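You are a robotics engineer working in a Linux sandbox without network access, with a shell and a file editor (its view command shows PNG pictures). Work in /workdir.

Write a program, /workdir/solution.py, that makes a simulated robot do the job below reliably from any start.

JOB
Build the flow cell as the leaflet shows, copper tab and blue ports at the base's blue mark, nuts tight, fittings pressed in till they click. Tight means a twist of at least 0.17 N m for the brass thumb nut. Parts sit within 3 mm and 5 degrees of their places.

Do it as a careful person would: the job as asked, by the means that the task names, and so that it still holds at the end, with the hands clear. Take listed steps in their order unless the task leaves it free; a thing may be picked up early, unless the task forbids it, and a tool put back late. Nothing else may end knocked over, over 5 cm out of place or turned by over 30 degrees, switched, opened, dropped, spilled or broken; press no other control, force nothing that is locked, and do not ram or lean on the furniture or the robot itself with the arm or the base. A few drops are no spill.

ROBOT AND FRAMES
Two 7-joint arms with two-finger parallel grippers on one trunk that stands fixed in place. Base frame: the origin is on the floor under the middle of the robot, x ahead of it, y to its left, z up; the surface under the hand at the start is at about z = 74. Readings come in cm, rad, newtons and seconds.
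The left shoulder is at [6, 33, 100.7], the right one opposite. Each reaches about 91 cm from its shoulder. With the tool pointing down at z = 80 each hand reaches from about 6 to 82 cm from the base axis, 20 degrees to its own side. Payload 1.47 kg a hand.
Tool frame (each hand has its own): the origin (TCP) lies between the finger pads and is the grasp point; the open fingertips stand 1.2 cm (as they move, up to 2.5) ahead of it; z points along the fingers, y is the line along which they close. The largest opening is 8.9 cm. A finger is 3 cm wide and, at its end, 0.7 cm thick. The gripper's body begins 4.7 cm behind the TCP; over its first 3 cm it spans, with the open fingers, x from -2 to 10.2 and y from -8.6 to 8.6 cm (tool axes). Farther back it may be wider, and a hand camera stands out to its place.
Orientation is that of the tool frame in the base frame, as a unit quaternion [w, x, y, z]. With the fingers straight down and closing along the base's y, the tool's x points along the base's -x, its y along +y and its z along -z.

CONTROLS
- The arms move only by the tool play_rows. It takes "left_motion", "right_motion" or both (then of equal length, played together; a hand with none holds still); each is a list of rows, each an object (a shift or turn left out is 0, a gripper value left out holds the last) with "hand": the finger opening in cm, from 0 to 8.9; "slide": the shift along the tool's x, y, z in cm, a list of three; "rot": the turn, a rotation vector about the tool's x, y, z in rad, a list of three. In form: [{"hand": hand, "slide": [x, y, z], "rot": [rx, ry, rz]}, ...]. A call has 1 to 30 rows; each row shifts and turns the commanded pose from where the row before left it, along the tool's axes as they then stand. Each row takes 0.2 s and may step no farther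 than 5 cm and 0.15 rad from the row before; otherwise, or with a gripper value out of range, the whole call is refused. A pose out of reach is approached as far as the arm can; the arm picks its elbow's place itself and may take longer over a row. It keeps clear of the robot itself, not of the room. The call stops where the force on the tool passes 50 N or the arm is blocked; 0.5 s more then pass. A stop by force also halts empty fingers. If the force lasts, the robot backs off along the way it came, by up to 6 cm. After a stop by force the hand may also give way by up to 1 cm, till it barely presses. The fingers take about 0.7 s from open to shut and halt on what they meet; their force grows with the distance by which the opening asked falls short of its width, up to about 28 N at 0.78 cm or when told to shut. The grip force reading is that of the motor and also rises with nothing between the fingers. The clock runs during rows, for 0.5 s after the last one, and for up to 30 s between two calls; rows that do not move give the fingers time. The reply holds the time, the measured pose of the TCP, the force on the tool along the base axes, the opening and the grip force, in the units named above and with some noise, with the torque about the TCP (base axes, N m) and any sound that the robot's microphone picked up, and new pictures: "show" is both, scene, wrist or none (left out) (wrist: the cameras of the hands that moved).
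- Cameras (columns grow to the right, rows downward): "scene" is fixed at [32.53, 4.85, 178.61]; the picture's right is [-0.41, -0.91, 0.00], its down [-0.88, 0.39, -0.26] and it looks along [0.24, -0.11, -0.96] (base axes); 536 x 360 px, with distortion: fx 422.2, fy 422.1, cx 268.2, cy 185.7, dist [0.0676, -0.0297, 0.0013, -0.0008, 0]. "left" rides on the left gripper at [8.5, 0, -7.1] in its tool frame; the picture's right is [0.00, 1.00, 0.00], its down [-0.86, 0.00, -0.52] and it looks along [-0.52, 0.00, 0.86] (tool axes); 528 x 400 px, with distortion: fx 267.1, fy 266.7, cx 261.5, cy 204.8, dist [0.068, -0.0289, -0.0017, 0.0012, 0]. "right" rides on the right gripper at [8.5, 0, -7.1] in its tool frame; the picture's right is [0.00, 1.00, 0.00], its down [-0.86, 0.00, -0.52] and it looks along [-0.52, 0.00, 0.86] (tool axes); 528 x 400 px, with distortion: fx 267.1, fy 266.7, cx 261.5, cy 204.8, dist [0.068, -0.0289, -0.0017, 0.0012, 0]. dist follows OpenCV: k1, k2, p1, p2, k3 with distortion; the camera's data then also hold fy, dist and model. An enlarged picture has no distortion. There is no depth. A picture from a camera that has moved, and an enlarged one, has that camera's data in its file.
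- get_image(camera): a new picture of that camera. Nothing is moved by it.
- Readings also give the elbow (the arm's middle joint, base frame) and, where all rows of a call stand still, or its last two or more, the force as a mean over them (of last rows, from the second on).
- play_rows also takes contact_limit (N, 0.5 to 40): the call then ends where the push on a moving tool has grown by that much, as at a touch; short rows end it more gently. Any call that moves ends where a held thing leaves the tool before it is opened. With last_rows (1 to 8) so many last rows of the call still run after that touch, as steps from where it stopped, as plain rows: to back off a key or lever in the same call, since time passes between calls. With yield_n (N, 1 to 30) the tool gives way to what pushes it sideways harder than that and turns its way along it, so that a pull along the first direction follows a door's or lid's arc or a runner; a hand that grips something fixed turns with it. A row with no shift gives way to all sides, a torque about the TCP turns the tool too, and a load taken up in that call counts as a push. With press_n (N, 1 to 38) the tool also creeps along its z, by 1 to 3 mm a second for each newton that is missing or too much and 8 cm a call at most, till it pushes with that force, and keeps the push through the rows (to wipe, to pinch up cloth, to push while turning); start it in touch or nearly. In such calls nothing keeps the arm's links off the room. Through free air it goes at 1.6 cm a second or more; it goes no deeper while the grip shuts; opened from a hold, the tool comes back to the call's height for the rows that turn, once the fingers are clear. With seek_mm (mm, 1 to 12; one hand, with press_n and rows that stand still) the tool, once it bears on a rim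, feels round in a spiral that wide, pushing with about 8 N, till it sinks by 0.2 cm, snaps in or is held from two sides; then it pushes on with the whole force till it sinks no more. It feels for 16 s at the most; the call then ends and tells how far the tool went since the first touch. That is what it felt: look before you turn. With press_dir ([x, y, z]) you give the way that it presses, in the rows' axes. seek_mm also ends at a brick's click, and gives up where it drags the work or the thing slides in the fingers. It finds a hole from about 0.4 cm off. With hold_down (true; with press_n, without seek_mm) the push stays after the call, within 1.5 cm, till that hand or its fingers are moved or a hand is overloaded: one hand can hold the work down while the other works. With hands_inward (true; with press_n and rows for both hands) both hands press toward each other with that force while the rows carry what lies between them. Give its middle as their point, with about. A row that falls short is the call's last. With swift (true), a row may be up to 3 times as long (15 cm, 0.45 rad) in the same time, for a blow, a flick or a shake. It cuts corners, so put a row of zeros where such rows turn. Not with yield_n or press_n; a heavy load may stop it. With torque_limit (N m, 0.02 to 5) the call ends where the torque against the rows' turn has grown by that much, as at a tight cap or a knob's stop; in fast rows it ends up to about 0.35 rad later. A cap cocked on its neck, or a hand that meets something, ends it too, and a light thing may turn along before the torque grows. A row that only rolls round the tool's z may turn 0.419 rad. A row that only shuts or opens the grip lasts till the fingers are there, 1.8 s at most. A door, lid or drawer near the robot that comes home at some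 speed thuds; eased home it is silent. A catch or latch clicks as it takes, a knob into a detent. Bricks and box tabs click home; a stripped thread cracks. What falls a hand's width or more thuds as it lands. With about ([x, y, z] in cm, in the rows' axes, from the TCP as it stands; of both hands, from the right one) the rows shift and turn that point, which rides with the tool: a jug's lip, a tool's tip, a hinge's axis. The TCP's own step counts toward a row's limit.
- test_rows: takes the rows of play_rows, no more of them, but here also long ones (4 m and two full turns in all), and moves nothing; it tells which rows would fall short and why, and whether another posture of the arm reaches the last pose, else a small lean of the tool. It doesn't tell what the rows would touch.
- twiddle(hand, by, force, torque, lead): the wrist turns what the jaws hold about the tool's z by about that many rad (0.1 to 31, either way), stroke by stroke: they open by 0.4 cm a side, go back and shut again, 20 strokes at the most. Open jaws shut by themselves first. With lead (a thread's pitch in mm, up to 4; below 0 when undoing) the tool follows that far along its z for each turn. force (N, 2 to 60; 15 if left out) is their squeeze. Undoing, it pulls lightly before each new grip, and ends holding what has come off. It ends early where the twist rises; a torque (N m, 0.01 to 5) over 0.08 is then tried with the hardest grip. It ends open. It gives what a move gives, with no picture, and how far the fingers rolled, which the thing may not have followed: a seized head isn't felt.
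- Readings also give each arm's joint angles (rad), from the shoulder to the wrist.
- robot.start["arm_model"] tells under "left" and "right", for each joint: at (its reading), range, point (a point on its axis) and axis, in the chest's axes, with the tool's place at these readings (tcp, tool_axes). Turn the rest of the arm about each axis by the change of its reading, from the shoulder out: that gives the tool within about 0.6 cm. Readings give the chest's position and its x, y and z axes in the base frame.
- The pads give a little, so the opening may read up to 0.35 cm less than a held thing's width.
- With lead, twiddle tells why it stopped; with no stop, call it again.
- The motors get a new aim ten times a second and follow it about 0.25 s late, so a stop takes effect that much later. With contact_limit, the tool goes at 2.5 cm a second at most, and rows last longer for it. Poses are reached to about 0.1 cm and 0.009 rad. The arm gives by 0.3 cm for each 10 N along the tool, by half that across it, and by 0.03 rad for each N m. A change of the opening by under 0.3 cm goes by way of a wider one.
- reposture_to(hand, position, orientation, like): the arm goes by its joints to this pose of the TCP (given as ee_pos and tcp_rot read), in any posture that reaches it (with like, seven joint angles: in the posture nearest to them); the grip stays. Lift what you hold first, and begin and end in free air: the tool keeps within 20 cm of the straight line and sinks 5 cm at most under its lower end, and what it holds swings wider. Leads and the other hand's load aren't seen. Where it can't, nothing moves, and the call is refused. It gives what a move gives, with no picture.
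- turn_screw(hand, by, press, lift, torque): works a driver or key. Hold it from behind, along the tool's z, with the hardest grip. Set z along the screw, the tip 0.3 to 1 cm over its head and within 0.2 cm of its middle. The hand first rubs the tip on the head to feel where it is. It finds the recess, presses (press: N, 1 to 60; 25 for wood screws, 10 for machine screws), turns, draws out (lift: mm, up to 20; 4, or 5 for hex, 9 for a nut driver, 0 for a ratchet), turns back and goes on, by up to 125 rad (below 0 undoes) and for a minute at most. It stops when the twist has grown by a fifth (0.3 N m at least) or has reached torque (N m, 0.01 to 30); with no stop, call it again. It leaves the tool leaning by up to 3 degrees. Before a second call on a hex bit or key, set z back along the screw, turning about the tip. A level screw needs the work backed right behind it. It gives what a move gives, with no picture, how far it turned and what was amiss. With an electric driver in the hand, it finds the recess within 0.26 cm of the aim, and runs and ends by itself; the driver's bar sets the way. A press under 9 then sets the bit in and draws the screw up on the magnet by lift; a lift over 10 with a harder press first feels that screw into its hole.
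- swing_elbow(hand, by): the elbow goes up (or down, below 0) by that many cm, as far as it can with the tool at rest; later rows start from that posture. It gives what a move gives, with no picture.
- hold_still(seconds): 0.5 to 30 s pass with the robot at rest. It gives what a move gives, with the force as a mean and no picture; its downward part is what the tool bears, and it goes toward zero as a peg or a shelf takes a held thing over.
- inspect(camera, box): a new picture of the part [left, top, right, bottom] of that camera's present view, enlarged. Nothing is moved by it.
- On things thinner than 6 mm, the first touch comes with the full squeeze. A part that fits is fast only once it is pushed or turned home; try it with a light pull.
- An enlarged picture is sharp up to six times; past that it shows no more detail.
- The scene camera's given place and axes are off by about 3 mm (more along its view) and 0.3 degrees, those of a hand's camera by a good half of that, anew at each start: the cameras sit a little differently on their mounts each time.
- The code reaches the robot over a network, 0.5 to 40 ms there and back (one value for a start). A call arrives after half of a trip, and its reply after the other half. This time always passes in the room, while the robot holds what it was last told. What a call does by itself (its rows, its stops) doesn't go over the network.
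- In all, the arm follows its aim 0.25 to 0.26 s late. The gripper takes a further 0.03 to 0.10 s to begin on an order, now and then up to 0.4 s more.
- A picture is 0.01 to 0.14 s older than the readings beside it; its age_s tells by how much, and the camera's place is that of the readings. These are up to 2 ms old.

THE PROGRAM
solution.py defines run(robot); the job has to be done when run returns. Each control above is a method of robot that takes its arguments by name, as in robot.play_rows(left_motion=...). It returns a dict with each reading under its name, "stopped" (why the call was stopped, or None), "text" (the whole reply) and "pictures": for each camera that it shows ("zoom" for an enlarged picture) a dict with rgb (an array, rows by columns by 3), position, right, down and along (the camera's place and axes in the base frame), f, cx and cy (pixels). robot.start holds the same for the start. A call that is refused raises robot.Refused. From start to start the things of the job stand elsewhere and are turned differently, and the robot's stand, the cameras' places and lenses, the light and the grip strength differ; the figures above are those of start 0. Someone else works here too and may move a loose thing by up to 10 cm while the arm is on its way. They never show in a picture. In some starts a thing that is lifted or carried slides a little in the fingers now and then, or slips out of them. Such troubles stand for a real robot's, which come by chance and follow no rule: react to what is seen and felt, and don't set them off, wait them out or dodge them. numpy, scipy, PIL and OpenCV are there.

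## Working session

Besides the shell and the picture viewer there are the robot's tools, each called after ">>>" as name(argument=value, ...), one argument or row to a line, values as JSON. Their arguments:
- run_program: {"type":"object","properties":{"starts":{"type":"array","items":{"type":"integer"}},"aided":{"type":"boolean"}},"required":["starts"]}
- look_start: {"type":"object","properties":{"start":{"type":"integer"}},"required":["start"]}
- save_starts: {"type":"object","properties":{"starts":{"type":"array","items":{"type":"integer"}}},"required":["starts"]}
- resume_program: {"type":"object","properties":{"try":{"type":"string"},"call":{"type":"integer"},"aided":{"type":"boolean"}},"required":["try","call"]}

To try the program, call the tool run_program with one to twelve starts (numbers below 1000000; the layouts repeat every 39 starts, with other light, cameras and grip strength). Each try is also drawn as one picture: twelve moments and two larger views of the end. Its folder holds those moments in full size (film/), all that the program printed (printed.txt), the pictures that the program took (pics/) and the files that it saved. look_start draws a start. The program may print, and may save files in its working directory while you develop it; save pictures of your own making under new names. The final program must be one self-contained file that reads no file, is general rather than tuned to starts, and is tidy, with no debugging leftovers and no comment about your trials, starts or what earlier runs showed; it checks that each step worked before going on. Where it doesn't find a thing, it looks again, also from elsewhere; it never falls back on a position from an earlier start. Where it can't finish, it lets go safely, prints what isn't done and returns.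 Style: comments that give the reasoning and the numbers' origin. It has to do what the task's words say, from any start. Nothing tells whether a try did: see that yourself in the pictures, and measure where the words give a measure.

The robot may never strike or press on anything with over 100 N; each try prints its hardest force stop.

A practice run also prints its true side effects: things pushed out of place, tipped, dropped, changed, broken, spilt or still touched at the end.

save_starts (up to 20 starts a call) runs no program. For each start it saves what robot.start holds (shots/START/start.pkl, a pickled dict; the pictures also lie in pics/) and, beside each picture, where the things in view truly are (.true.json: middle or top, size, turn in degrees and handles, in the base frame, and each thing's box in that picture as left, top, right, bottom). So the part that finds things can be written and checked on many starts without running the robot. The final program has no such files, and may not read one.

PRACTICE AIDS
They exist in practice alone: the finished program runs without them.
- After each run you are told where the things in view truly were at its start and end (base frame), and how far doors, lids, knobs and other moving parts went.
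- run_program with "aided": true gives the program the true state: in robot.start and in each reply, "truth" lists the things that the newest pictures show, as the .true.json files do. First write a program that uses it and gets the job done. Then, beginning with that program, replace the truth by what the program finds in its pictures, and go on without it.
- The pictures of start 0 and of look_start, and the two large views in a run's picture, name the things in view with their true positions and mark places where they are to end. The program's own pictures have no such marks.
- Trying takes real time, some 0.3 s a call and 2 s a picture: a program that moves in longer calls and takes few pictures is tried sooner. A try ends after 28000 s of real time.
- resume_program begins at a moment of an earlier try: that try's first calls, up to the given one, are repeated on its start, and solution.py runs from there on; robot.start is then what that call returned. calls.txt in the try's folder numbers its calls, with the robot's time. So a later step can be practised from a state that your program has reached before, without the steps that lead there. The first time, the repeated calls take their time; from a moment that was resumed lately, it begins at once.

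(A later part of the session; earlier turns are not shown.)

```bash
cd /workdir; cat src/p4_arm.py; cat dev/hook.py; cat tools/mk.sh tools/ls.sh tools/pic.py tools/off.py tools/dry.py
```

```text
# ---------------------------------------------------------------------------------------------
# An arm: where it can go without touching anything, and its moves
# ---------------------------------------------------------------------------------------------

CAMERA = pose(8.5, 0, -7.1)  # the hand camera in the tool frame: its right, down and forward
CAMERA[:3, :3] = np.array([[0, 1, 0], [-0.8561, 0, -0.5168], [-0.5168, 0, 0.8561]]).T
FOCAL, CENTRE, PICTURE = 267.0, np.array([262, 203]), np.array([528, 400])
TRAVEL = 90.0  # at this height of the TCP a held fitting passes 2 cm over the finished cell


def tool(yaw, pitch=0.0):
    """Fingers down with the camera on the side that yaw points to.  A positive pitch tips the
    fingers toward that side too, which brings the camera up and the wrist back."""
    return pose(yaw=yaw) @ step(turn=(np.pi, 0, 0)) @ step(turn=(0, pitch, 0))


def box_points(blocks, spacing):
    """Points on the surfaces of some blocks."""
    clouds = []
    for B, half, rounded in blocks:
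        axes = [np.linspace(-h, h, int(2 * h / spacing) + 2) for h in half]
        grid = np.stack(np.meshgrid(*axes), axis=-1).reshape(-1, 3)
        grid = grid[(np.abs(grid) > half - 1e-6).any(axis=1)]
        if rounded:
            grid[:, :2] *= np.minimum(1, rounded / (np.linalg.norm(grid[:, :2], axis=1) + 1e-9))[:, None]
        clouds.append(place(B, grid))
    return np.concatenate(clouds)


def distances(points, blocks, within=3.0):
    """Each point's distance to the nearest block (below 0 inside one), up to a limit."""
    nearest = np.full(len(points), within)
    low, high = points.min(axis=0), points.max(axis=0)
    middle, reach = (low + high) / 2, np.linalg.norm(high - low) / 2 + within
    for B, half, rounded in blocks:
        if np.linalg.norm(np.maximum(np.abs((middle - B[:3, 3]) @ B[:3, :3]) - half, 0)) < reach:
            out = np.abs((points - B[:3, 3]) @ B[:3, :3]) - half
            flat = out[:, :2] + rounded
            side = np.linalg.norm(np.maximum(flat, 0), axis=1) + np.minimum(flat.max(axis=1), 0) - rounded
            gap = np.hypot(np.maximum(side, 0), np.maximum(out[:, 2], 0))
            nearest = np.minimum(nearest, gap + np.minimum(np.maximum(side, out[:, 2]), 0))
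    return nearest


@functools.lru_cache(maxsize=None)
def hand_points(opening):
    """Points on the fingers, and points on the gripper's body, the camera and its cable box."""
    body = Shape().block((0, 0, -5.1), (4.2, 10.2, 2.0)).block((0, 0, -10.5), (7.6, 10.2, 8.8))
    body.block((7.0, 0, -8.0), (6.6, 2.8, 4.2)).block((-4.6, 0, -10.3), (3.4, 3.2, 5.8))
    return box_points(finger_shape(opening).blocks, 0.45), box_points(body.blocks, 1.0)


class Chain:
    """An arm's joints, as robot.start describes them."""

    def __init__(self, start, name):
        model, chest = start['arm_model'][name], pose(*start['chest position'])
        chest[:3, :3] = np.transpose(start['chest axes'])
        self.rest, self.limits = np.array(model['at']), np.array(model['range'])
        self.points = place(chest, model['point'])
        self.axes = model['axis'] @ chest[:3, :3].T / np.linalg.norm(model['axis'], axis=1)[:, None]
        self.tool = pose(*model['tcp'])
        self.tool[:3, :3] = Rotation.from_matrix(np.transpose(model['tool_axes'])).as_matrix()
        self.tool, self.side = chest @ self.tool, 1 if name == 'left' else -1

    def forward(self, angles):
        """The tool's pose, and each joint's place and axis."""
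        T, points, axes = np.eye(4), np.zeros((7, 3)), np.zeros((7, 3))
        for i, (point, axis) in enumerate(zip(self.points, self.axes)):
            points[i], axes[i] = T[:3, :3] @ point + T[:3, 3], T[:3, :3] @ axis
            T[:3, :3] = cv2.Rodrigues(axes[i] * (angles[i] - self.rest[i]))[0] @ T[:3, :3]
            T[:3, 3] = points[i] - T[:3, :3] @ point
        return T @ self.tool, points, axes

    def solve(self, T, swivel):
        """Joint angles for a tool pose with the elbow up and joint 3 given, or None."""
        wrist = place(T, (0, 0, -24.7)) - self.points[0]
        if np.linalg.norm(wrist) > 76:
            return None
        bend = np.interp(np.linalg.norm(wrist), [20, 60, 74], [2.8, 1.4, 0.6])
        angles = np.array([-self.side * np.arctan2(wrist[1], wrist[0]), 1.5 - 0.8 * bend, swivel, bend, 0, 1.2, 0])
        for turn in range(30):
            S, points, axes = self.forward(angles)
            if turn == 0:
                roll = S[:3, :3].T @ T[:3, :3]
                angles[6] = np.arctan2(roll[1, 0] - roll[0, 1], roll[0, 0] + roll[1, 1])
                continue
            miss = np.r_[T[:3, 3] - S[:3, 3], 30 * cv2.Rodrigues(T[:3, :3] @ S[:3, :3].T)[0][:, 0]]
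            if miss @ miss < 1e-3:
                break
            J = np.r_[np.cross(axes, S[:3, 3] - points).T, 30 * axes.T] * [1, 1, 0, 1, 1, 1, 1]
            change = J.T @ np.linalg.solve(J @ J.T + 2 * np.eye(6), miss)
            angles += change * min(1, 0.4 / np.abs(change).max())
            angles[3] = max(angles[3], 0.5)  # at about 0.4 the arm is stretched straight
        else:
            return None
        angles[6] = wrap(angles[6])
        return angles if self.allows(angles) else None

    def allows(self, angles):
        """Near a straight elbow or wrist, small moves of the tool need large turns of the joints."""
        spare = np.minimum(angles - self.limits[:, 0], self.limits[:, 1] - angles)
        return spare[:6].min() > 0.25 and spare[6] > 0.15 and angles[3] > 0.7 and abs(angles[5]) > 0.25

    def balls(self, angles):
        """Centres and radii of balls that cover the arm (sized in pictures from the other hand)."""
        T, P, A = self.forward(angles)
        forearm = [P[4] + self.side * reach * A[4] for reach in (12, 20, 28)]  # axes are mirrored
        across = [P[3] + side * A[3] for side in (-7, -2, 2)] + [P[4] + side * A[5] for side in (-4.5, 1)]
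        centres = [(P[1] + P[2]) / 2, P[2], *forearm, forearm[2] - 7 * A[3], forearm[0] - 4 * A[5],
                   *across, P[6], place(T, (0, 0, -23))]
        return np.array(centres), 5.5

    def gap(self, angles, blocks):
        centres, radius = self.balls(angles)
        return min(distances(centres, blocks, 12.0).min(), centres[:, 2].min() - TABLE) - radius


def hand_gap(T, opening, blocks):
    """The least gap between the hand and anything else; the body gets 0.5 cm more."""
    fingers, body = (place(T, points) for points in hand_points(round(opening, 1)))
    return min(distances(fingers, blocks).min(), distances(body, blocks).min() - 0.5,
               body[:, 2].min() - TABLE - 0.5)


def at_height(T, z):
    return raised(T, z - T[2, 3])


class Arm:
    """The moves of one arm.  Through free air it goes by its joints along a checked way; near
    things it goes in straight lines, which it keeps to about 0.03 cm when it may yield."""

    def __init__(self, robot, name, rest):
        self.robot, self.name, self.rest = robot, name, rest
        self.chain, self.mount = Chain(robot.start, name), np.eye(4)
        self.load, self.span = None, 0.0  # what the fingers hold, posed in the tool frame; its width
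        self.sounds = []
        self.read(robot.start)

    def read(self, reply):
        w, x, y, z = reply[self.name + '_tcp_rot']
        self.T = pose(*reply[self.name + '_ee_pos'])
        self.T[:3, :3] = Rotation.from_quat([x, y, z, w]).as_matrix()
        self.angles = np.array(reply[self.name + '_joint angles'])
        self.opening, self.stopped = reply[self.name + '_width'], reply['stopped']
        self.text = reply['text']
        for line in self.text.splitlines():
            self.sounds += re.findall('snap|click|pop', line) if line.startswith('heard') else []
        if self.load and self.opening < self.span - 0.5:
            lost, self.load = self.load, None
            raise Trouble(f'the {lost.kind.name} is no longer in the {self.name} hand')

    def call(self, control, **arguments):
        try:
            self.read(getattr(self.robot, control)(**arguments))
        except self.robot.Refused as refusal:
            raise Refusal(f'{control} was refused: {refusal}') from refusal

    def play(self, rows, **options):
        self.call('play_rows', **{self.name + '_motion': rows}, **options)

    def grip(self, opening):
        self.play([{'hand': float(np.clip(opening, 0, 8.9))}])

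    def slide(self, T, pace=1.6, guard=None, give=10):
        """Goes straight to a pose, by pace cm a row.  With a guard (N) it ends at a touch, and
        tells whether there was one."""
        way = difference(self.T, T)
        count = int(max(np.linalg.norm(way[:3]) / pace, np.linalg.norm(way[3:]) / 0.08)) + 1
        rows = [{'slide': (way[:3] @ step(turn=way[3:] * i / count)[:3, :3] / count).tolist(),
                 'rot': (way[3:] / count).tolist()} for i in range(count)]
        for first in range(0, count, 30):
            self.play(rows[first:first + 30], yield_n=give, **({'contact_limit': guard} if guard else {}))
            if self.stopped and not guard:
                raise Trouble(f'the {self.name} arm was stopped: {self.stopped}')
            if self.stopped:
                return True
        return False

    def rise(self, z=TRAVEL):
        if self.T[2, 3] < z - 0.5:
            self.slide(at_height(self.T, z))

    def posture(self, poses, blocks):
        """Joint angles for the first pose, in a posture that keeps off the room in all of them."""
        for swivel in (0, -0.3, 0.3, -0.6, 0.6, -1.0, 1.0):
            found = []
            for T in poses:
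                angles = self.chain.solve(T, swivel)
                if angles is None or self.chain.gap(angles, blocks) < 2.5:
                    break
                found.append(angles)
            else:
                if np.ptp(found, axis=0).max() < 1.0:
                    return found[0]
        return None

    def way(self, goal, blocks):
        """The postures by which the joints can go to another one, clear of everything: none
        where the direct way is free, else two on a way that bows out; None if there is no way."""
        load = box_points(self.load.blocks(), 1.0) if self.load else np.zeros((1, 3))

        def gap(angles):
            T = self.chain.forward(angles)[0]
            return min(self.chain.gap(angles, blocks) - 0.5, hand_gap(T, self.opening, blocks),
                       T[2, 3] - TABLE - 12, distances(place(T, load), blocks).min())

        start, random = self.angles, np.random.default_rng(0)
        least = min(1.0, gap(start) - 0.2, gap(goal) - 0.2)
        for spread in np.linspace(0, 0.4, 200):
            bow = spread * random.normal(size=7)
            between = [start + share * (goal - start) + bow for share in (0.1, 0.9) if spread]
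            stops = [start, *between, goal]
            if all(self.chain.allows(angles) for angles in between) and all(
                    gap(angles) > least for a, b in zip(stops, stops[1:])
                    for angles in np.linspace(a, b, int(np.abs(b - a).max() / 0.06) + 2)):
                return between
        return None

    def travel(self, T, angles, blocks):
        """Goes to a pose and posture, and tells whether there was a free way."""
        self.rise()
        between = self.way(angles, blocks)
        if between is None:
            return False
        for like in between:
            self.reposture(self.chain.forward(like)[0], like)
        self.reposture(T, angles)
        return True

    def reposture(self, T, angles, halvings=3):
        """One leg of a way.  Where the robot refuses it as a whole, it is gone in halves."""
        x, y, z, w = Rotation.from_matrix(T[:3, :3]).as_quat().tolist()
        try:
            self.call('reposture_to', hand=self.name, position=T[:3, 3].tolist(),
                      orientation=[w, x, y, z], like=angles.tolist())
        except Refusal:
            if not halvings:
                raise
            middle = (self.angles + angles) / 2
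            self.reposture(self.chain.forward(middle)[0], middle, halvings - 1)
            self.reposture(T, angles, halvings - 1)
        if self.stopped:
            raise Trouble(f'the {self.name} arm was stopped: {self.stopped}')

    def go(self, poses, blocks):
        """Goes to the first of some poses that it has room for, and tells whether there was one."""
        for T in poses:
            angles = self.posture([T], blocks) if hand_gap(T, self.opening, blocks) > 1.5 else None
            if angles is not None and self.travel(T, angles, blocks):
                return True
        return False

    def picture(self, box):
        reply = self.robot.inspect(camera=self.name, box=[int(edge) for edge in box])
        return View(reply['pictures']['zoom'], self.mount, finger_shape(self.opening).blocks_at(self.T))

    def look(self, points):
        """An enlarged picture that holds these points, as far as the camera sees them."""
        X = place(inverse(self.T @ CAMERA), points)
        pixels = np.clip(CENTRE + FOCAL * X[:, :2] / np.maximum(X[:, 2:], 1), 0, PICTURE)
        size = PICTURE * np.clip(((np.ptp(pixels, axis=0) + 16) / PICTURE).max(), 1 / 6, 1)
        corner = np.clip((pixels.min(axis=0) + pixels.max(axis=0) - size) / 2, 0, PICTURE - size)
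        return self.picture([*corner, *(corner + size)])


# ======================= development only =======================
import pickle, time, traceback
np.set_printoptions(precision=2, suppress=True, linewidth=200)
_LOG = open('log.txt', 'w', buffering=1); _N = [0]; _PICS = []; _J = []; _T = [0.0]; _TRUTH = [None]; _CAP = [2700, 9]
_print = print
def log(*a): _print(f'[{_N[0]} {_T[0]:.0f}s]', *a, file=_LOG)
def ps(T): return f'({T[0,3]:.2f} {T[1,3]:.2f} {T[2,3]:.2f} y{heading(T)/DEG:.1f} t{min(tilt(T), np.pi-tilt(T))/DEG:.1f})'
class Spy:
    def __init__(s, robot): s.r = robot; s.start = robot.start; s.Refused = robot.Refused
    def __getattr__(s, name):
        def f(**k):
            if _T[0] > _CAP[0] or _CAP[1] < 0: raise RuntimeError('dev cap')
            try: r = getattr(s.r, name)(**k)
            except s.r.Refused as e: log('   REFUSED', name, str(e)[:80], np.round(k.get('position', 0), 1), np.round(k.get('like', 0), 2), getattr(_J[0], k.get('hand', 'right')).angles); raise
            _N[0] += 1; _T[0] = r.get('t', _T[0])
            if r.get('truth'): _TRUTH[0] = r['truth']
            extra = [l[:150] for l in r['text'].split('\n') if not l.startswith(('t:', 'left_', 'right_', 'chest')) and 'allow a turn' not in l]
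            h = k.get('hand') or k.get('camera') or ('left' if 'left_motion' in k else 'right')
            if name == 'inspect':
                p = dict(r['pictures']['zoom']); a = getattr(_J[0], h); p['rgb'] = cv2.imencode('.png', p['rgb'])[1]
                _PICS.append(dict(p, n=_N[0], T=a.T, width=a.opening, mount=a.mount, truth=r.get('truth'), hand=h))
            else:
                o = {a: b for a, b in k.items() if a in ('contact_limit', 'press_n', 'seek_mm')}
                log('   ', name[:4], h[0], len(k.get(h + '_motion', [])), o or '', r[h + '_ee_pos'], 'w', r[h + '_width'], 'F', r[h + '_wrist_force'], 'q3 %.1f q7 %.1f' % tuple(np.array(r[h + '_joint angles'])[[2, 6]]), *extra)
            return r
        return f
def wrapm(cls, name, after):
    old = getattr(cls, name)
    def new(self, *a, **k):
        t = time.process_time()
        try: r = old(self, *a, **k)
        except Trouble as e: raise
        after(self, r, time.process_time() - t, *a, **k); return r
    setattr(cls, name, new)
wrapm(Job, 'measure', lambda s, r, dt, f, t, sp, arm=None: log('  measure', t.kind.name, ps(r.T), 'd', difference(t.T, r.T) * [1, 1, 1, 57, 57, 57], 'score %.2f' % r.score))
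wrapm(Job, 'choose', lambda s, r, dt, k, tg: log('CHOOSE', k.name, ps(r[0].T), r[1].name, ps(r[2]), 'via ' + ps(r[3][0]) if r[3] else 'direct', 'cpu %.1f' % dt))
wrapm(Job, 'lower', lambda s, r, dt, put, e: log('  LOWER short %.2f' % r, 'off', difference(put, s.right.T)[:2]))
wrapm(Job, 'study_base', lambda s, r, dt, v: log('BASE', ps(s.base), 'mount', difference(np.eye(4), s.right.mount) * [1, 1, 1, 1e3, 1e3, 1e3]))
wrapm(Finder, 'blue_mark', lambda s, r, dt, T: log('  mark', r))
wrapm(Job, 'survey', lambda s, r, dt: log('SURVEY cpu %.0f' % dt, *['\n      %s %s %.2f' % (t.kind.name, ps(t.T), t.score) for t in [*s.room.values(), *s.loose]]))
wrapm(Job, 'settle', lambda s, r, dt, put: log('  SETTLE short %.2f' % r, 'off', difference(put, s.right.T)[:2]))
def print(*a):
    _print(f'[{_N[0]}]', *a); log('PRINT', *a)
    if 'looking again' in str(a): _CAP[1] -= 1; dump()
def dump():
    pickle.dump(_PICS, open('pics.pkl', 'wb'))
def state(job):
    f = lambda L: [(t.kind.name, t.T.copy(), t.score) for t in L]
    return dict(n=_N[0], room=f(job.room.values()), slots=f(job.slots), loose=f(job.loose), built=f(job.built), base=job.base, grey=job.grey, mount=job.right.mount, chains=(job.right.chain.__dict__, job.left.chain.__dict__))
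def restore(job, st):
    K = {k.name: k for k in (BASE, END_PLATE, HOLDER, LEAFLET, NUT, FELT, WALL, SLOT, APPARATUS, *PLATES, *FITTINGS.values())}
    f = lambda L: [Thing(K[n], T, s) for n, T, s in L]
    job.room = {t.kind: t for t in f(st['room'])}; job.slots = f(st['slots']); job.loose = f(st['loose']); job.built = f(st['built'])
    job.base, job.grey, job.right.mount, job.surveys, job.in_doubt = st['base'], st['grey'], st['mount'], 1, False
_steps = Job.steps; _STATES = {}
def steps(job):
    _J[:] = [job]; first = 0
    if RESUME:
        st = pickle.load(open(RESUME[0], 'rb'))[RESUME[1]]; restore(job, st); first = RESUME[1]; _N[0] = st['n']
    for i, (name, action) in enumerate(_steps(job)):
        if i < first or not WANT(i, name): continue
        def act(i=i, name=name, action=action):
            _STATES.setdefault(i, state(job)); pickle.dump(_STATES, open('states.pkl', 'wb')); log('STEP', i, name); action()
        yield name, act
Job.steps = steps
_run = run
def run(robot):
    spy = Spy(robot)
    if RESUME:
        chains = list(pickle.load(open(RESUME[0], 'rb'))[RESUME[1]]['chains'])
        Chain.__init__ = lambda s, start, name: s.__dict__.update(chains[name == 'left'])
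    t = time.time()
    try: _run(spy)
    except Exception: _print(traceback.format_exc()[-250:]); log(traceback.format_exc())
    dump(); print('sim %.0f s, real %.0f s, cpu %.0f s' % (_T[0], time.time() - t, time.process_time()))
#!/bin/bash
# mk.sh final | mk.sh "<python expr of i,name>" [states.pkl step]
cd /workdir
cat src/p*.py > solution.py
if [ "$1" != final ]; then
  cat dev/hook.py >> solution.py
  echo "WANT = lambda i, name: ${1:-True}" >> solution.py
  if [ -n "$2" ]; then echo "RESUME = ('$2', $3)" >> solution.py; else echo "RESUME = None" >> solution.py; fi
  [ -f dev/extra.py ] && cat dev/extra.py >> solution.py
fi
python3 -m py_compile solution.py && wc -l solution.py
#!/bin/bash
# ls.sh run_folder [from_call to_call]  - compact log
f=/workdir/runs/$1/log.txt
if [ -z "$2" ]; then grep -E "STEP|CHOOSE|LOWER|PRINT|SETTLE|REFUSED|twid|heard" $f | sed -E 's/ cpu .*//; s/ +/ /g; s/F \[[^]]*\] //; s/\(right hand\)//' | cut -c1-${W:-150}
else awk -v a=$2 -v b=$3 '/^\[/{n=substr($1,2)+0} n>=a && n<=b' $f | sed -E "s/ +/ /g; s/the force on the tool changed.*/GUARD/; s/stopped in row ([0-9]+) \((right|left) hand\):/@\1/; s/'contact_limit': /cl/" | cut -c1-${W:-170}; fi
exec(open('/workdir/tools/off.py').read())
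# pic.py cols scale run:n,n,n ...
ims=[]
for a in sys.argv[3:]:
    d,ns=a.split(':'); vs={v.n:v for v in run_views(d)}
    for n in ns.split(','):
        n=min(vs,key=lambda k:abs(k-int(n))); im=vs[n].raw.copy(); cv2.putText(im,f'{d[4:]} {n}',(4,18),0,0.6,(255,255,0),2); ims.append(im)
save(ims,int(sys.argv[1]),scale=float(sys.argv[2]))
import pickle,json,glob,time,sys
sys.path.insert(0,'/workdir/tools')
for f in sorted(glob.glob('/workdir/src/p*.py')): exec(compile(open(f).read(),f,'exec'))
from sheet import sheet
np.set_printoptions(precision=3,suppress=True,linewidth=170)
def toolT(t): 
    T=np.eye(4); T[:3,3]=t[0]; T[:3,:3]=t[1]; return T
def mk(p,w=8.9,mount=np.eye(4)):
    return View(p,mount,finger_shape(p.get('width',w)).blocks_at(toolT(p['tcp'])) if 'tcp' in p else [])
def survey_views(i):
    s=[p for p in pickle.load(open(f'/workdir/data/survey{i}.pkl','rb')) if 'dist' not in p]
    tr={}
    for p in pickle.load(open(f'/workdir/data/survey{i}.pkl','rb')):
        for t in p['truth'] or []: tr[(t['name'],round(t['centre'][0]),round(t['centre'][1]))]=t
    return [mk(p) for p in s],list(tr.values())
def draw(view,things,scale=1,blocks=()):
    im=cv2.resize(np.clip(view.rgb,0,255).astype(np.uint8),None,fx=scale,fy=scale,interpolation=cv2.INTER_CUBIC)
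    for shape,T in things:
        pts,_=shape.seen_from(place(inverse(T),view.eye)); w=place(T,pts); k=view.shows(w,shape.blocks_at(T)+list(blocks))
        for u in (view.pixels(w[k])+0.5)*scale-0.5: cv2.circle(im,(int(u[0]*16),int(u[1]*16)),14,(0,255,0),-1,cv2.LINE_AA,4)
    return im
REGION=(26,100,-64,32)
def run_views(d):
    out=[]
    for p in pickle.load(open(f'/workdir/runs/{d}/pics.pkl','rb')):
        p['rgb']=cv2.imdecode(p['rgb'],1); v=View(p,p['mount'],finger_shape(p['width']).blocks_at(p['T'])); v.n=p['n']; v.truth=p['truth']; v.tool=p['T']; v.raw=p['rgb']; v.width=p['width']; out.append(v)
    return out
def save(ims,cols,f='/tmp/o.png',scale=1):
    h=max(i.shape[0] for i in ims); w=max(i.shape[1] for i in ims)
    ims=[cv2.copyMakeBorder(i,0,h-i.shape[0],0,w-i.shape[1],0) for i in ims]; ims+=[0*ims[0]]*(-len(ims)%cols)
    im=np.vstack([np.hstack(ims[k:k+cols]) for k in range(0,len(ims),cols)])
    cv2.imwrite(f,cv2.resize(im,None,fx=scale,fy=scale,interpolation=cv2.INTER_AREA if scale<1 else cv2.INTER_CUBIC)[...,::-1])
exec(open('/workdir/tools/off.py').read())
class R:
    Refused=Exception
    def __init__(s,st): s.start=st
K = {k.name: k for k in (BASE, END_PLATE, HOLDER, LEAFLET, NUT, FELT, WALL, SLOT, APPARATUS, *PLATES, *FITTINGS.values())}
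def setup(i):
    st=pickle.load(open(f'/workdir/shots/{i}/start.pkl','rb')); st.setdefault('stopped',None); st.setdefault('text','')
    job=Job(R(st)); kn=[Thing(K[n],T,s) for n,T,s in pickle.load(open(f'/workdir/data/known{i}.pkl','rb'))]
    wanted=list(job.parts)
    for t in sorted(kn,key=lambda t:-t.score):
        if t.kind is BASE: job.base=t.T
        elif t.kind in (WALL,LEAFLET,HOLDER): job.room[t.kind]=t
        elif t.kind in wanted: wanted.remove(t.kind); job.loose.append(t)
    _,tr=survey_views(i); b=[t for t in tr if t['name']=='cell base'][0]
    yaw=[v for k,v in b.items() if 'turn' in k or 'yaw' in k][0]
    if abs(wrap(heading(job.base)-yaw*DEG))>1: job.base=job.base@pose(yaw=np.pi)
    job.slots=[Thing(SLOT,at_height(t.T,TABLE)) for t in job.loose if t.kind in PLATES]
    fl=max(job.slots,key=lambda s:s.T[0,3]+s.T[1,3]); job.room[APPARATUS]=Thing(APPARATUS,pose(fl.T[0,3]-2.5+5.15,job.room[WALL].T[1,3]+78.2+3.4,TABLE))
    return job,wanted
def restore(job, st):
    f = lambda L: [Thing(K[n], T, s) for n, T, s in L]
    job.room = {t.kind: t for t in f(st['room'])}; job.slots = f(st['slots']); job.loose = f(st['loose']); job.built = f(st['built'])
    job.base, job.grey, job.right.mount, job.surveys, job.in_doubt = st['base'], st['grey'], st['mount'], 1, False
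def at_step(run,stp,robot=R):
    s=int(run.split('start')[1]); f=f'/workdir/shots/{s}/start.pkl'
    st=pickle.load(open(f if os.path.exists(f) else '/workdir/shots/0/start.pkl','rb')); st.setdefault('stopped',None); st.setdefault('text','')
    job=Job(robot(st)); S=pickle.load(open(f'/workdir/runs/{run}/states.pkl','rb'))[stp]; restore(job,S)
    job.right.chain.__dict__.update(S['chains'][0]); job.left.chain.__dict__.update(S['chains'][1]); return job
def ps(T): return f'({T[0,3]:.2f} {T[1,3]:.2f} {T[2,3]:.2f} y{heading(T)/DEG:.1f} t{min(tilt(T), np.pi-tilt(T))/DEG:.1f})'
import os
ONLY=eval(os.environ.get('ONLY','None'))
def dry(job):
    out=[]
    def reach(T): return max(apart(T@pose(x,y),pose(*job.right.chain.points[0])) for x,y in RODS)
    if reach(job.base)>=UPRIGHT_REACH+0.5:
        g=nearer_place(job.base,reach,[*job.room.values(),*job.slots],job.loose); out.append('nudge %.1f/%.0f'%(apart(g,job.base),wrap(heading(g)-heading(job.base))/DEG)); job.base=g
    spots=[pose(z=f) for _,f in LAYERS]+[pose(x,y,CELL_TOP) for x,y in RODS]+[pose(x,y,CELL_TOP-BODY[0]) for _,x,y in PORTS]
    for n,(kind,spot) in enumerate(zip(job.parts,spots)):
        if ONLY and n+1 not in ONLY:
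            job.built.append(Thing(kind,spot)); c=[t for t in job.loose if t.kind is kind]; job.loose.remove(c[0]); continue
        sp=spot if kind is not NUT else raised(spot,0.6)
        txt=''
        for _ in range(5):
            try: thing,arm,grasp,stop=job.choose(kind,kind.alike(job.base@sp))
            except Trouble as e:
                c=[t for t in job.loose if t.kind is kind]; txt+=' FAIL%s'%[t.T[:2,3].round().tolist() for t in c]
                if c: job.loose.remove(c[0])
                break
            job.loose.remove(thing); p=round((np.pi-tilt(grasp))/DEG)
            if stop is None:
                if p: txt+=f' p{p}'
                break
            T=Planner(job.things()).put(arm,kind,inverse(grasp)@thing.T,stop); job.loose.append(Thing(kind,T))
            txt+=f' {arm.name[0].upper()}{p}>'+('rail' if T[2,3]>75.2 and kind in PLATES else 'laid' if tilt(T)>1 else 'bench')
        if txt: out.append(f'{n+1}{kind.name[:4]}:'+txt)
        job.built.append(Thing(kind,spot))
        if kind is NUT:
            pl=Planner(job.things(but=None)); nut=job.cell()[-1]
            c=min(pl.rate(job.right,T,3.6)[0] for T in grasps(nut,0))
            if c==np.inf: out.append(f'{n+1} NOTURN')
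    return out
if __name__=='__main__':
    for i in map(int,sys.argv[1:]):
        t=time.time(); job,w=setup(i)
        try: o=dry(job)
        except Trouble as e: o=['TROUBLE',str(e)]
        print(i,'%.0fs'%(time.time()-t),[k.name for k in w] or '',' | '.join(o),flush=True)
```

```bash
cd /workdir; tools/ls.sh 024_start15 478 500; echo; tools/ls.sh 024_start19 388 406; python3 tools/pic.py 2 1 024_start15:490,497 024_start19:397,404
```

```text
[478 1041s] repo r 0 [57.66, -17.85, 89.95] w 2.49 F [-0.1, -0.9, 0.2] q3 0.0 q7 0.1
[479 1042s] play r 2 [57.68, -17.78, 87.35] w 2.49 F [-0.4, -0.4, 0.1] q3 0.0 q7 0.1
[480 1042s] measure thumb nut (57.43 -17.88 84.23 y12.0 t0.6) d [-0. -0.02 -0.02 0. -0.24 -0. ] score 0.68
[480 1042s] measure thumb nut (57.26 -17.91 84.11 y12.0 t0.4) d [-0.17 -0.01 -0.13 0.01 0.11 -0. ] score 0.71
[480 1042s] measure base (60.76 -13.39 74.00 y-93.4 t0.0) d [-0.04 0.13 0. 0. 0. -0.5 ] score 0.68
[481 1042s] play r 1 [57.8, -17.69, 87.32] w 2.49 F [-0.5, 0.1, 0.3] q3 0.0 q7 0.1
[482 1044s] play r 4 {cl5} [57.77, -17.69, 85.7] w 2.49 F [-0.3, -0.3, -0.1] q3 0.0 q7 0.1
[483 1046s] play r 10 {cl10} [57.66, -17.79, 84.72] w 2.49 F [0.2, 0.2, -1.4] q3 0.0 q7 0.1
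[484 1047s] play r 2 {cl10} [57.66, -17.79, 84.72] w 2.49 F [-3.0, 0.0, 5.8] q3 0.0 q7 0.1
[484 1047s] LOWER short 0.00 off [-0.13 0.04]
[485 1049s] play r 1 [57.66, -17.79, 84.71] w 3.47 F [0.1, -0.4, -0.2] q3 0.0 q7 0.1
[486 1050s] play r 6 [57.61, -17.8, 87.23] w 3.47 F [0.1, -0.5, 0.3] q3 0.0 q7 0.1
[487 1051s] play r 2 [57.63, -17.78, 89.97] w 3.47 F [0.4, 0.3, 0.1] q3 0.0 q7 0.1
[488 1053s] repo r 0 [57.52, -17.75, 89.97] w 3.47 F [0.4, -0.2, -1.1] q3 0.0 q7 0.1
[489 1053s] measure base (60.71 -13.27 74.00 y-93.1 t0.0) d [-0.12 -0.06 0. 0. 0. 0.26] score 0.50
[489 1053s] measure thumb nut (57.47 -17.71 81.66 y-93.1 t0.0) d [ 0.01 0. 0.06 0. 0. -0. ] score 0.31
[490 1055s] play r 1 [57.43, -17.81, 90.0] w 3.6 F [-0.4, 0.3, 0.4] q3 0.0 q7 0.1
[491 1056s] play r 2 [57.54, -17.71, 88.0] w 3.6 F [-0.2, -1.0, -0.6] q3 0.0 q7 0.1
[492 1058s] play r 11 {cl5} [57.39, -17.71, 84.45] w 3.6 F [0.4, -0.4, -0.5] q3 0.0 q7 0.1
[493 1120s] twid r 0 [57.37, -17.91, 84.2] w 3.77 F [-0.3, -0.7, 0.3] q3 -0.8 q7 3.1 fingers rolled: 19.024 strokes: 7
[494 1122s] play r 5 [57.43, -17.95, 86.71] w 3.77 F [1.2, 0.7, 0.0] q3 -0.9 q7 3.1
[495 1123s] play r 3 [57.36, -17.96, 89.98] w 3.77 F [-1.0, -0.5, 0.7] q3 -1.0 q7 3.1
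[496 1128s] repo r 0 [57.45, -17.67, 90.04] w 3.77 F [0.6, 0.1, -1.2] q3 -0.0 q7 0.1
[497 1128s] measure base (60.60 -13.26 74.00 y-92.8 t0.0) d [-0.01 -0.11 0. 0. 0. 0.25] score 0.48
[497 1128s] measure thumb nut (57.38 -17.71 81.21 y-92.8 t0.0) d [ 0. 0. -0.45 0. 0. 0. ] score 0.18
[497 1128s] PRINT the nut is not on its rod; looking again
[498 1130s] play r 1 [57.43, -17.67, 90.03] w 8.9 F [-0.2, -0.3, 0.3] q3 -0.0 q7 0.1
[499 1132s] repo r 0 [34.8, -31.4, 108.95] w 8.9 F [0.0, 0.0, -0.3] q3 0.3 q7 0.1

[388 888s] measure thumb nut (61.32 -18.29 84.13 y21.5 t0.4) d [-0. 0.08 -0.02 -0.05 -0.32 -0. ] score 0.75
[388 888s] measure thumb nut (61.14 -18.36 83.97 y21.4 t0.7) d [-0.19 0.08 -0.18 -0.05 0.75 -0. ] score 0.78
[388 888s] measure base (57.31 -14.82 74.00 y-8.8 t0.0) d [ 0.07 -0.01 0. 0. 0. -0.13] score 0.63
[389 889s] play r 1 [61.4, -18.63, 86.99] w 2.48 F [-0.8, -0.6, -0.4] q3 0.0 q7 -0.1
[390 890s] play r 4 {cl5} [61.38, -18.55, 85.31] w 2.48 F [-0.3, -0.1, 0.6] q3 0.0 q7 -0.1
[391 892s] play r 10 {cl10} [61.37, -18.6, 84.39] w 2.48 F [-0.8, -0.3, -1.4] q3 0.0 q7 -0.1
[392 893s] play r 2 {cl10} [61.37, -18.6, 84.39] w 2.48 F [-3.2, -0.9, 3.8] q3 0.0 q7 -0.1
[392 893s] LOWER short 0.01 off [-0.04 0.02]
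[393 896s] play r 1 [61.37, -18.44, 84.4] w 3.47 F [-0.8, 0.3, -0.2] q3 0.0 q7 -0.1
[394 897s] play r 5 [61.39, -18.49, 86.87] w 3.47 F [0.2, 0.0, 0.0] q3 0.0 q7 -0.1
[395 898s] play r 2 [61.39, -18.52, 90.05] w 3.47 F [0.3, -0.6, 0.0] q3 0.0 q7 -0.1
[396 898s] measure base (57.30 -14.85 74.00 y-8.8 t0.0) d [-0. -0.04 0. 0. 0. -0.01] score 0.66
[396 898s] measure thumb nut (61.39 -18.52 81.64 y-8.8 t0.0) d [-0. 0. 0.04 0. 0. 0. ] score 0.72
[397 900s] play r 1 [61.41, -18.54, 90.03] w 3.58 F [-1.1, 1.0, -0.2] q3 0.0 q7 -0.1
[398 901s] play r 2 [61.39, -18.42, 88.02] w 3.61 F [0.5, 0.1, 0.4] q3 0.0 q7 -0.1
[399 904s] play r 11 {cl5} [61.39, -18.59, 84.26] w 3.56 F [0.3, -0.3, 0.2] q3 0.0 q7 -0.1
[400 965s] twid r 0 [61.46, -18.6, 83.96] w 3.74 F [0.4, 0.6, 0.3] q3 -0.5 q7 3.0 fingers rolled: 19.024 strokes: 7
[401 967s] play r 5 [61.49, -18.55, 86.49] w 3.74 F [0.1, -0.8, -0.2] q3 -0.5 q7 3.0
[402 968s] play r 3 [61.51, -18.55, 90.0] w 3.74 F [0.0, 0.1, 0.3] q3 -0.5 q7 3.0
[403 973s] repo r 0 [61.35, -18.55, 89.98] w 3.74 F [-0.2, -0.1, -0.3] q3 0.0 q7 -0.1
[404 973s] measure base (57.54 -14.86 74.00 y-8.8 t0.0) d [0.24 0.03 0. 0. 0. 0.02] score 0.69
[404 973s] measure thumb nut (61.63 -18.52 81.72 y-8.8 t0.0) d [-0. 0. 0.08 0. 0. 0. ] score 0.25
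[404 973s] PRINT the nut is not on its rod; looking again
[405 975s] play r 1 [61.37, -18.5, 90.0] w 8.89 F [-0.4, 0.3, 0.1] q3 0.0 q7 -0.1
[406 977s] repo r 0 [34.81, -31.37, 108.94] w 8.89 F [0.5, 0.0, -0.2] q3 0.3 q7 0.1
```

View /tmp/o.png

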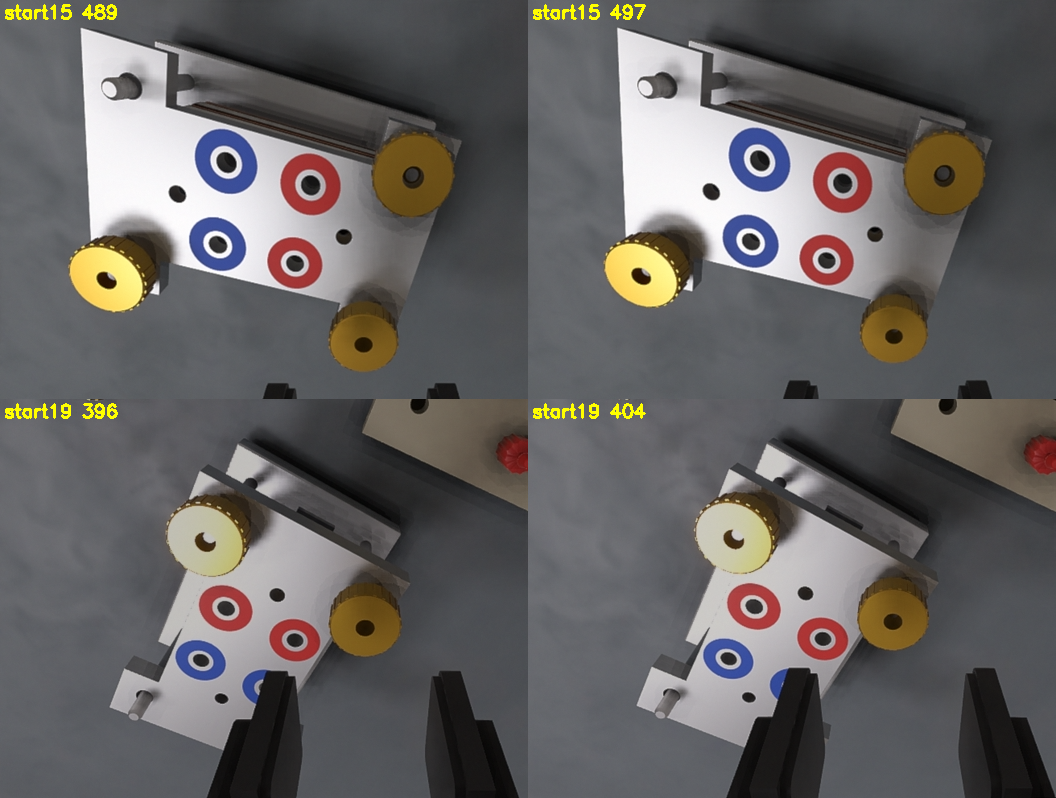

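```bash
cd /workdir; for s in 0 1 5 8 11 15 16 18 19; do echo "== $s"; grep -E "STEP 1[2-7]|twid|measure thumb nut.*d \[ ?-?0\.0?[0-2]? +-?0\.0?[0-2]? .* 0\.   0\.|PRINT" runs/024_start$s/log.txt | awk '/STEP 12/{f=1} f' | sed -E 's/.*STEP ([0-9]+).*/\nS\1:/; s/.*twid r 0 +\[([0-9.]+), ([-0-9.]+), ([0-9.]+)\].*rolled: ([-0-9.]+)(.*)/ \4\5/; s/ strokes: [0-9]+//; s/ ?[Ss]topped.*torque asked.*/T/;s/ [a-zA-Z].*torque asked.*/T/; s/.*PRINT (.{20}).*/ <\1>/; s/.*measure thumb nut \([0-9.]+ [-0-9.]+ ([0-9.]+).*/ (\1)/' | tr -d '\n' | sed 's/S1/\nS1/g' | cut -c1-420; echo; done
```

```text
== 0

S12: <the thumb nut has sl>
S12: 18.5 6.213
S13: <the base is not wher>
S13: <the thumb nut has sl>
S13: 18.675 12.915
S14: <the fingers closed t>
S14: 18.675 13.23
S15: 19.024 10.001
S16: 14.259T 5.463T 7.889T (80.99) 8.57T 0.367T 0.157T 0.017T 0.192T
S17: <there is no room to > <there is no room to > <there is no room to > <there is no room to > <there is no room to > <sim 2069 s, real 412>

== 1

S12: 18.675 (81.24)
S13: 18.85 8.098
S14: 19.024 7.976
S15: 19.024 8.343
S16: 18.675 11.886T 12.235T 10.664T 1.484T 0.367T (80.92) 0.471T 0.559T 0.559T 0.035T 0.035T 0.297T
S17:[721 1920s] PRINT The cell is built. <sim 1920 s, real 361>

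== 5

S12: 19.024 12.13
S13: 18.5 11.711 9.111
S14: <the thumb nut has sl>
S14: 18.5 12.13
S15: 19.024
S16: 4.451T 0.035T 8.308T 17.296T 2.147T 0.035T 0.035T 0.471T 0.0T 0.297T 0.035T
S17:[686 1763s] PRINT The cell is built. <sim 1763 s, real 319>

== 8

S12: 18.675 10.751
S13: 18.85 12.95
S14: (81.73) 18.85 18.85 3.334T <the nut turns hard b>
S14:
S15: 18.675 10.42
S16: 10.926T 4.869T 0.035T 8.238T 0.035T 0.559T 0.035T 0.035T 0.035T
S17:[656 1705s] PRINT The cell is built. <sim 1705 s, real 326>

== 11

S12: 18.675 12.06
S13: (74.00) 18.85 13.98
S14: 18.675 (81.32) 10.332
S15: 18.85 9.966
S16: 7.959 stopped: it turns too hard, or the strokes slip, at about 0.21 N m 3.927T 10.699T 8.57T 0.471T 0.192T 0.297T 0.838T 0.017T 0.035T 0.367T 0.035T 0.209T 0.035T
S17:[719 1873s] PRINT The cell is built. <sim 1873 s, real 353>

== 15

S12: 19.024 8.36
S13: 18.85 14.12
S14: (74.00) 19.024 <the nut is not on it>
S14: <the thumb nut does n>
S14: <the thumb nut does n>
S14: <the thumb nut does n>
S14: <the thumb nut does n> <Not done: screw on n> <sim 1754 s, real 418>

== 16

S12: 18.675 14.416
S13: (81.70) 18.5 (81.40) 15.045 5.271 stopped: it turns too hard, or the strokes slip, at about 0.20 N m
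S14: <the thumb nut is no >
S14: <the thumb nut does n>
S14: <the thumb nut does n>
S14: <the thumb nut does n>
S14:
S15: <the thumb nut is no >
S15: 18.85 13.893
S16: 3.019 stopped: it turns too hard, or the strokes slip, at about 0.18 N m 0.192T 19.024 6.528T 3.211T 0.297T 19.024 0.035T 0.035T 0.367T (80.63) 19.024 0.035T 0.035T 0.384T 19.024 0.297T 0.035T (80.93) 0.017T 18.85 0.384T <the nuts do not get >
S16: 0.017T 0.017T 18.85 0.017T 0.035T 0.035T 18.85 0.035T 0.017T 0.035T 18.85 0.035T 0.035T <sim 2700 s, real 476>

== 18

S12: 18.326 15.83
S13: 18.85 11.397
S14: 19.024 14.399
S15: 18.675 12.689
S16: 4.66T 6.353T (81.16) 5.76 stopped: it turns too hard, or the strokes slip, at about 0.19 N m 5.253T 0.035T 0.192T 0.0T
S17: <the blue fitting has>[695 1772s] PRINT The cell is built. <sim 1772 s, real 335>

== 19

S12: 18.5 15.586
S13: 19.024 10.332
S14: 19.024 <the nut is not on it>
S14: <the thumb nut does n>
S14: <the thumb nut does n>
S14: <the thumb nut does n>
S14: <the thumb nut does n> <Not done: screw on n> <sim 1597 s, real 393>
```

```bash
cd /workdir; tools/ls.sh 024_start16 350 366; echo ...; W=130 tools/ls.sh 024_start16 | awk '/STEP 14/{f=1} f' | head -60 | cut -c1-120
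```

```text
[350 806s] play r 2 [58.41, -20.63, 87.65] w 3.55 F [1.5, 0.0, 0.4] q3 0.0 q7 0.1
[351 809s] play r 11 {cl5} [58.35, -20.58, 84.12] w 3.55 F [0.5, 0.8, 0.0] q3 0.0 q7 0.1
[352 839s] twid r 0 [58.39, -20.44, 84.09] w 3.78 F [1.3, 0.0, -0.6] q3 -0.6 q7 2.7 fingers rolled: 5.271 strokes: 4 stopped: it turns too hard, or the strokes slip, at a
[353 841s] play r 6 [58.37, -20.41, 86.65] w 3.78 F [0.9, 0.0, -0.2] q3 -0.6 q7 2.7
[354 842s] play r 3 [58.36, -20.38, 90.0] w 3.78 F [-0.5, 0.2, -0.2] q3 -0.6 q7 2.7
[355 847s] repo r 0 [58.41, -20.61, 90.0] w 3.78 F [0.3, 0.2, -0.7] q3 -0.0 q7 0.1
[356 847s] measure base (63.89 -20.87 74.00 y144.5 t0.0) d [-0. 0.02 0. 0. 0. -0.04] score 0.65
[356 847s] measure thumb nut (58.40 -20.63 81.22 y144.5 t0.0) d [ 0.01 -0.01 -0.07 0. 0. 0. ] score 0.44
[356 847s] STEP 14 screw on nut 3
[356 847s] CHOOSE thumb nut (60.19 -34.96 74.00 y0.0 t0.0) right (60.19 -34.96 76.80 y0.0 t0.0) direct cpu 2.1
[357 851s] repo r 0 [60.2, -34.8, 90.0] w 3.78 F [-0.2, 0.1, 0.1] q3 -0.0 q7 -0.0
[358 852s] play r 1 [60.17, -34.94, 89.99] w 3.78 F [-0.7, -0.2, -0.3] q3 -0.0 q7 -0.0
[359 852s] measure thumb nut (60.15 -34.94 74.00 y0.0 t0.0) d [-0.04 0.02 0. 0. 0. 0. ] score 0.81
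[360 855s] play r 7 [60.18, -34.89, 80.34] w 3.78 F [-0.1, 0.2, 0.1] q3 -0.0 q7 -0.0
[361 857s] play r 11 {cl5} [60.19, -34.99, 76.83] w 3.78 F [-0.7, -0.1, 0.0] q3 -0.0 q7 -0.0
[362 859s] play r 1 [60.17, -34.99, 76.81] w 2.45 F [0.2, -0.6, 0.1] q3 -0.0 q7 -0.0
[363 860s] play r 5 [60.16, -34.99, 78.05] w 2.45 F [0.5, 0.3, -0.4] q3 -0.0 q7 -0.0
[364 862s] play r 8 [60.33, -34.91, 88.14] w 1.7 F [-0.8, 0.1, 1.4] q3 -0.0 q7 -0.0 @8 the held thing left the tool; the commanded pose is now the measured one
[364 862s] PRINT the thumb nut is no longer in the right hand; looking again
[365 863s] play r 2 [60.17, -34.91, 89.61] w 1.7 F [-0.9, -0.6, -0.7] q3 -0.0 q7 -0.0
[366 865s] play r 1 [60.18, -34.89, 89.62] w 8.84 F [0.1, 0.1, 0.0] q3 -0.0 q7 -0.0
...
[356 847s] STEP 14 screw on nut 3
[356 847s] CHOOSE thumb nut (60.19 -34.96 74.00 y0.0 t0.0) right (60.19 -34.96 76.80 y0.0 t0.0) direct
[364 862s] PRINT the thumb nut is no longer in the right hand; looking again
[378 875s] STEP 14 screw on nut 3
[378 875s] CHOOSE thumb nut (58.06 -30.94 74.00 y0.0 t0.0) right (58.06 -30.94 76.80 y0.0 t0.0) direct
[393 912s] LOWER short -0.43 off [-0.02 0.01]
[404 925s] LOWER short -0.38 off [ 0.01 -0.02]
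[412 935s] LOWER short -0.37 off [ 0.01 -0.01]
[421 946s] LOWER short -0.37 off [-0.02 0.04]
[423 948s] PRINT the thumb nut does not go into its place; looking again
[445 977s] STEP 14 screw on nut 3
[445 977s] CHOOSE thumb nut (48.10 -16.15 74.00 y0.0 t0.0) right (48.10 -16.15 76.80 y15.0 t0.0) direct
[460 1013s] LOWER short -0.28 off [-0. 0.01]
[471 1026s] LOWER short -0.34 off [ 0. -0.04]
[479 1035s] LOWER short -0.35 off [-0.01 -0.01]
[487 1045s] LOWER short -0.44 off [-0. 0.]
[489 1048s] PRINT the thumb nut does not go into its place; looking again
[511 1077s] STEP 14 screw on nut 3
[511 1077s] CHOOSE thumb nut (48.10 -16.06 74.00 y0.0 t0.0) right (48.10 -16.06 76.80 y15.0 t0.0) direct
[526 1113s] LOWER short -0.39 off [-0.03 0.02]
[534 1122s] LOWER short -0.32 off [-0.01 -0.04]
[542 1132s] LOWER short -0.40 off [-0.1 -0.05]
[550 1142s] LOWER short -0.33 off [-0.06 0.03]
[552 1144s] PRINT the thumb nut does not go into its place; looking again
[574 1174s] STEP 14 screw on nut 3
[574 1174s] CHOOSE thumb nut (48.01 -16.14 74.00 y0.0 t0.0) right (48.01 -16.14 76.80 y15.0 t0.0) direct
[590 1211s] LOWER short -0.29 off [-0.01 -0.04]
[598 1221s] LOWER short -0.39 off [-0.04 0.01]
[606 1232s] LOWER short 0.22 off [0.31 0.01]
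[608 1234s] SETTLE short 0.01 off [0.21 0.01]
[612 1238s] STEP 15 screw on nut 4
[612 1238s] CHOOSE thumb nut (74.51 -50.73 74.00 y0.0 t0.0) right (74.25 -50.58 76.98 y-30.0 t8.0) direct
[620 1254s] PRINT the thumb nut is no longer in the right hand; looking again
[635 1268s] STEP 15 screw on nut 4
[635 1268s] CHOOSE thumb nut (74.52 -50.94 74.00 y0.0 t0.0) right (74.26 -50.78 76.98 y-30.0 t8.0) direct
[651 1306s] LOWER short 0.11 off [0.01 0.02]
[653 1309s] SETTLE short -0.08 off [ 0.11 -0. ]
[662 1382s] twid r 0 [65.77, -25.88, 84.29] w 3.74 q3 -0.5 q7 2.9 fingers rolled: 18.85 strokes: 7
[670 1445s] twid r 0 [65.8, -25.88, 83.93] w 3.76 q3 -0.2 q7 1.2 fingers rolled: 13.893 strokes: 6
[674 1452s] STEP 16 tighten the nuts
[680 1488s] twid r 0 [69.28, -21.01, 83.86] w 3.74 q3 0.0 q7 0.2 fingers rolled: 3.019 strokes: 4 stopped: it turns too 
[688 1511s] twid r 0 [58.21, -20.47, 83.66] w 3.73 q3 0.0 q7 0.4 fingers rolled: 0.192 strokes: 2 stopped: the twist at 
[696 1583s] twid r 0 [61.83, -15.67, 83.78] w 3.76 q3 -0.5 q7 3.0 fingers rolled: 19.024 strokes: 7
[704 1642s] twid r 0 [65.75, -25.87, 83.77] w 3.84 q3 -0.1 q7 0.6 fingers rolled: 6.528 strokes: 6 stopped: the twist at
[712 1680s] twid r 0 [69.28, -21.02, 83.91] w 3.83 q3 -0.0 q7 0.3 fingers rolled: 3.211 strokes: 4 stopped: the twist at
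[720 1703s] twid r 0 [58.29, -20.52, 83.87] w 3.84 q3 -0.0 q7 0.4 fingers rolled: 0.297 strokes: 2 stopped: the twist at
[728 1776s] twid r 0 [61.78, -15.69, 83.78] w 3.73 q3 -0.5 q7 3.0 fingers rolled: 19.024 strokes: 7
[736 1802s] twid r 0 [65.73, -25.89, 83.77] w 3.72 q3 -0.1 q7 0.2 fingers rolled: 0.035 strokes: 2 stopped: the twist at
[744 1824s] twid r 0 [69.29, -21.04, 83.93] w 3.83 q3 -0.1 q7 0.3 fingers rolled: 0.035 strokes: 2 stopped: the twist at
[752 1848s] twid r 0 [58.29, -20.5, 83.81] w 3.77 q3 -0.1 q7 0.4 fingers rolled: 0.367 strokes: 2 stopped: the twist at 
[760 1920s] twid r 0 [61.8, -15.69, 83.72] w 3.79 q3 -0.5 q7 3.0 fingers rolled: 19.024 strokes: 7
[768 1947s] twid r 0 [65.63, -25.9, 83.79] w 3.83 q3 -0.1 q7 0.2 fingers rolled: 0.035 strokes: 2 stopped: the twist at 
[776 1969s] twid r 0 [69.31, -21.07, 83.85] w 3.73 q3 -0.1 q7 0.3 fingers rolled: 0.035 strokes: 2 stopped: the twist at
[784 1993s] twid r 0 [58.13, -20.55, 83.85] w 3.75 q3 -0.1 q7 0.5 fingers rolled: 0.384 strokes: 2 stopped: the twist at
[792 2065s] twid r 0 [61.76, -15.76, 83.71] w 3.78 q3 -0.5 q7 3.0 fingers rolled: 19.024 strokes: 7
[800 2091s] twid r 0 [65.69, -25.91, 83.92] w 3.75 q3 -0.1 q7 0.3 fingers rolled: 0.297 strokes: 2 stopped: the twist at
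[808 2113s] twid r 0 [69.21, -21.03, 83.92] w 3.75 q3 -0.1 q7 0.3 fingers rolled: 0.035 strokes: 2 stopped: the twist at
[816 2135s] twid r 0 [58.18, -20.64, 83.74] w 3.74 q3 -0.0 q7 0.1 fingers rolled: 0.017 strokes: 2 stopped: the twist at
[824 2209s] twid r 0 [61.73, -15.77, 83.79] w 3.79 q3 -0.5 q7 3.1 fingers rolled: 18.85 strokes: 7
[832 2235s] twid r 0 [65.8, -25.97, 83.81] w 3.76 q3 -0.1 q7 0.4 fingers rolled: 0.384 strokes: 2 stopped: the twist at 
```

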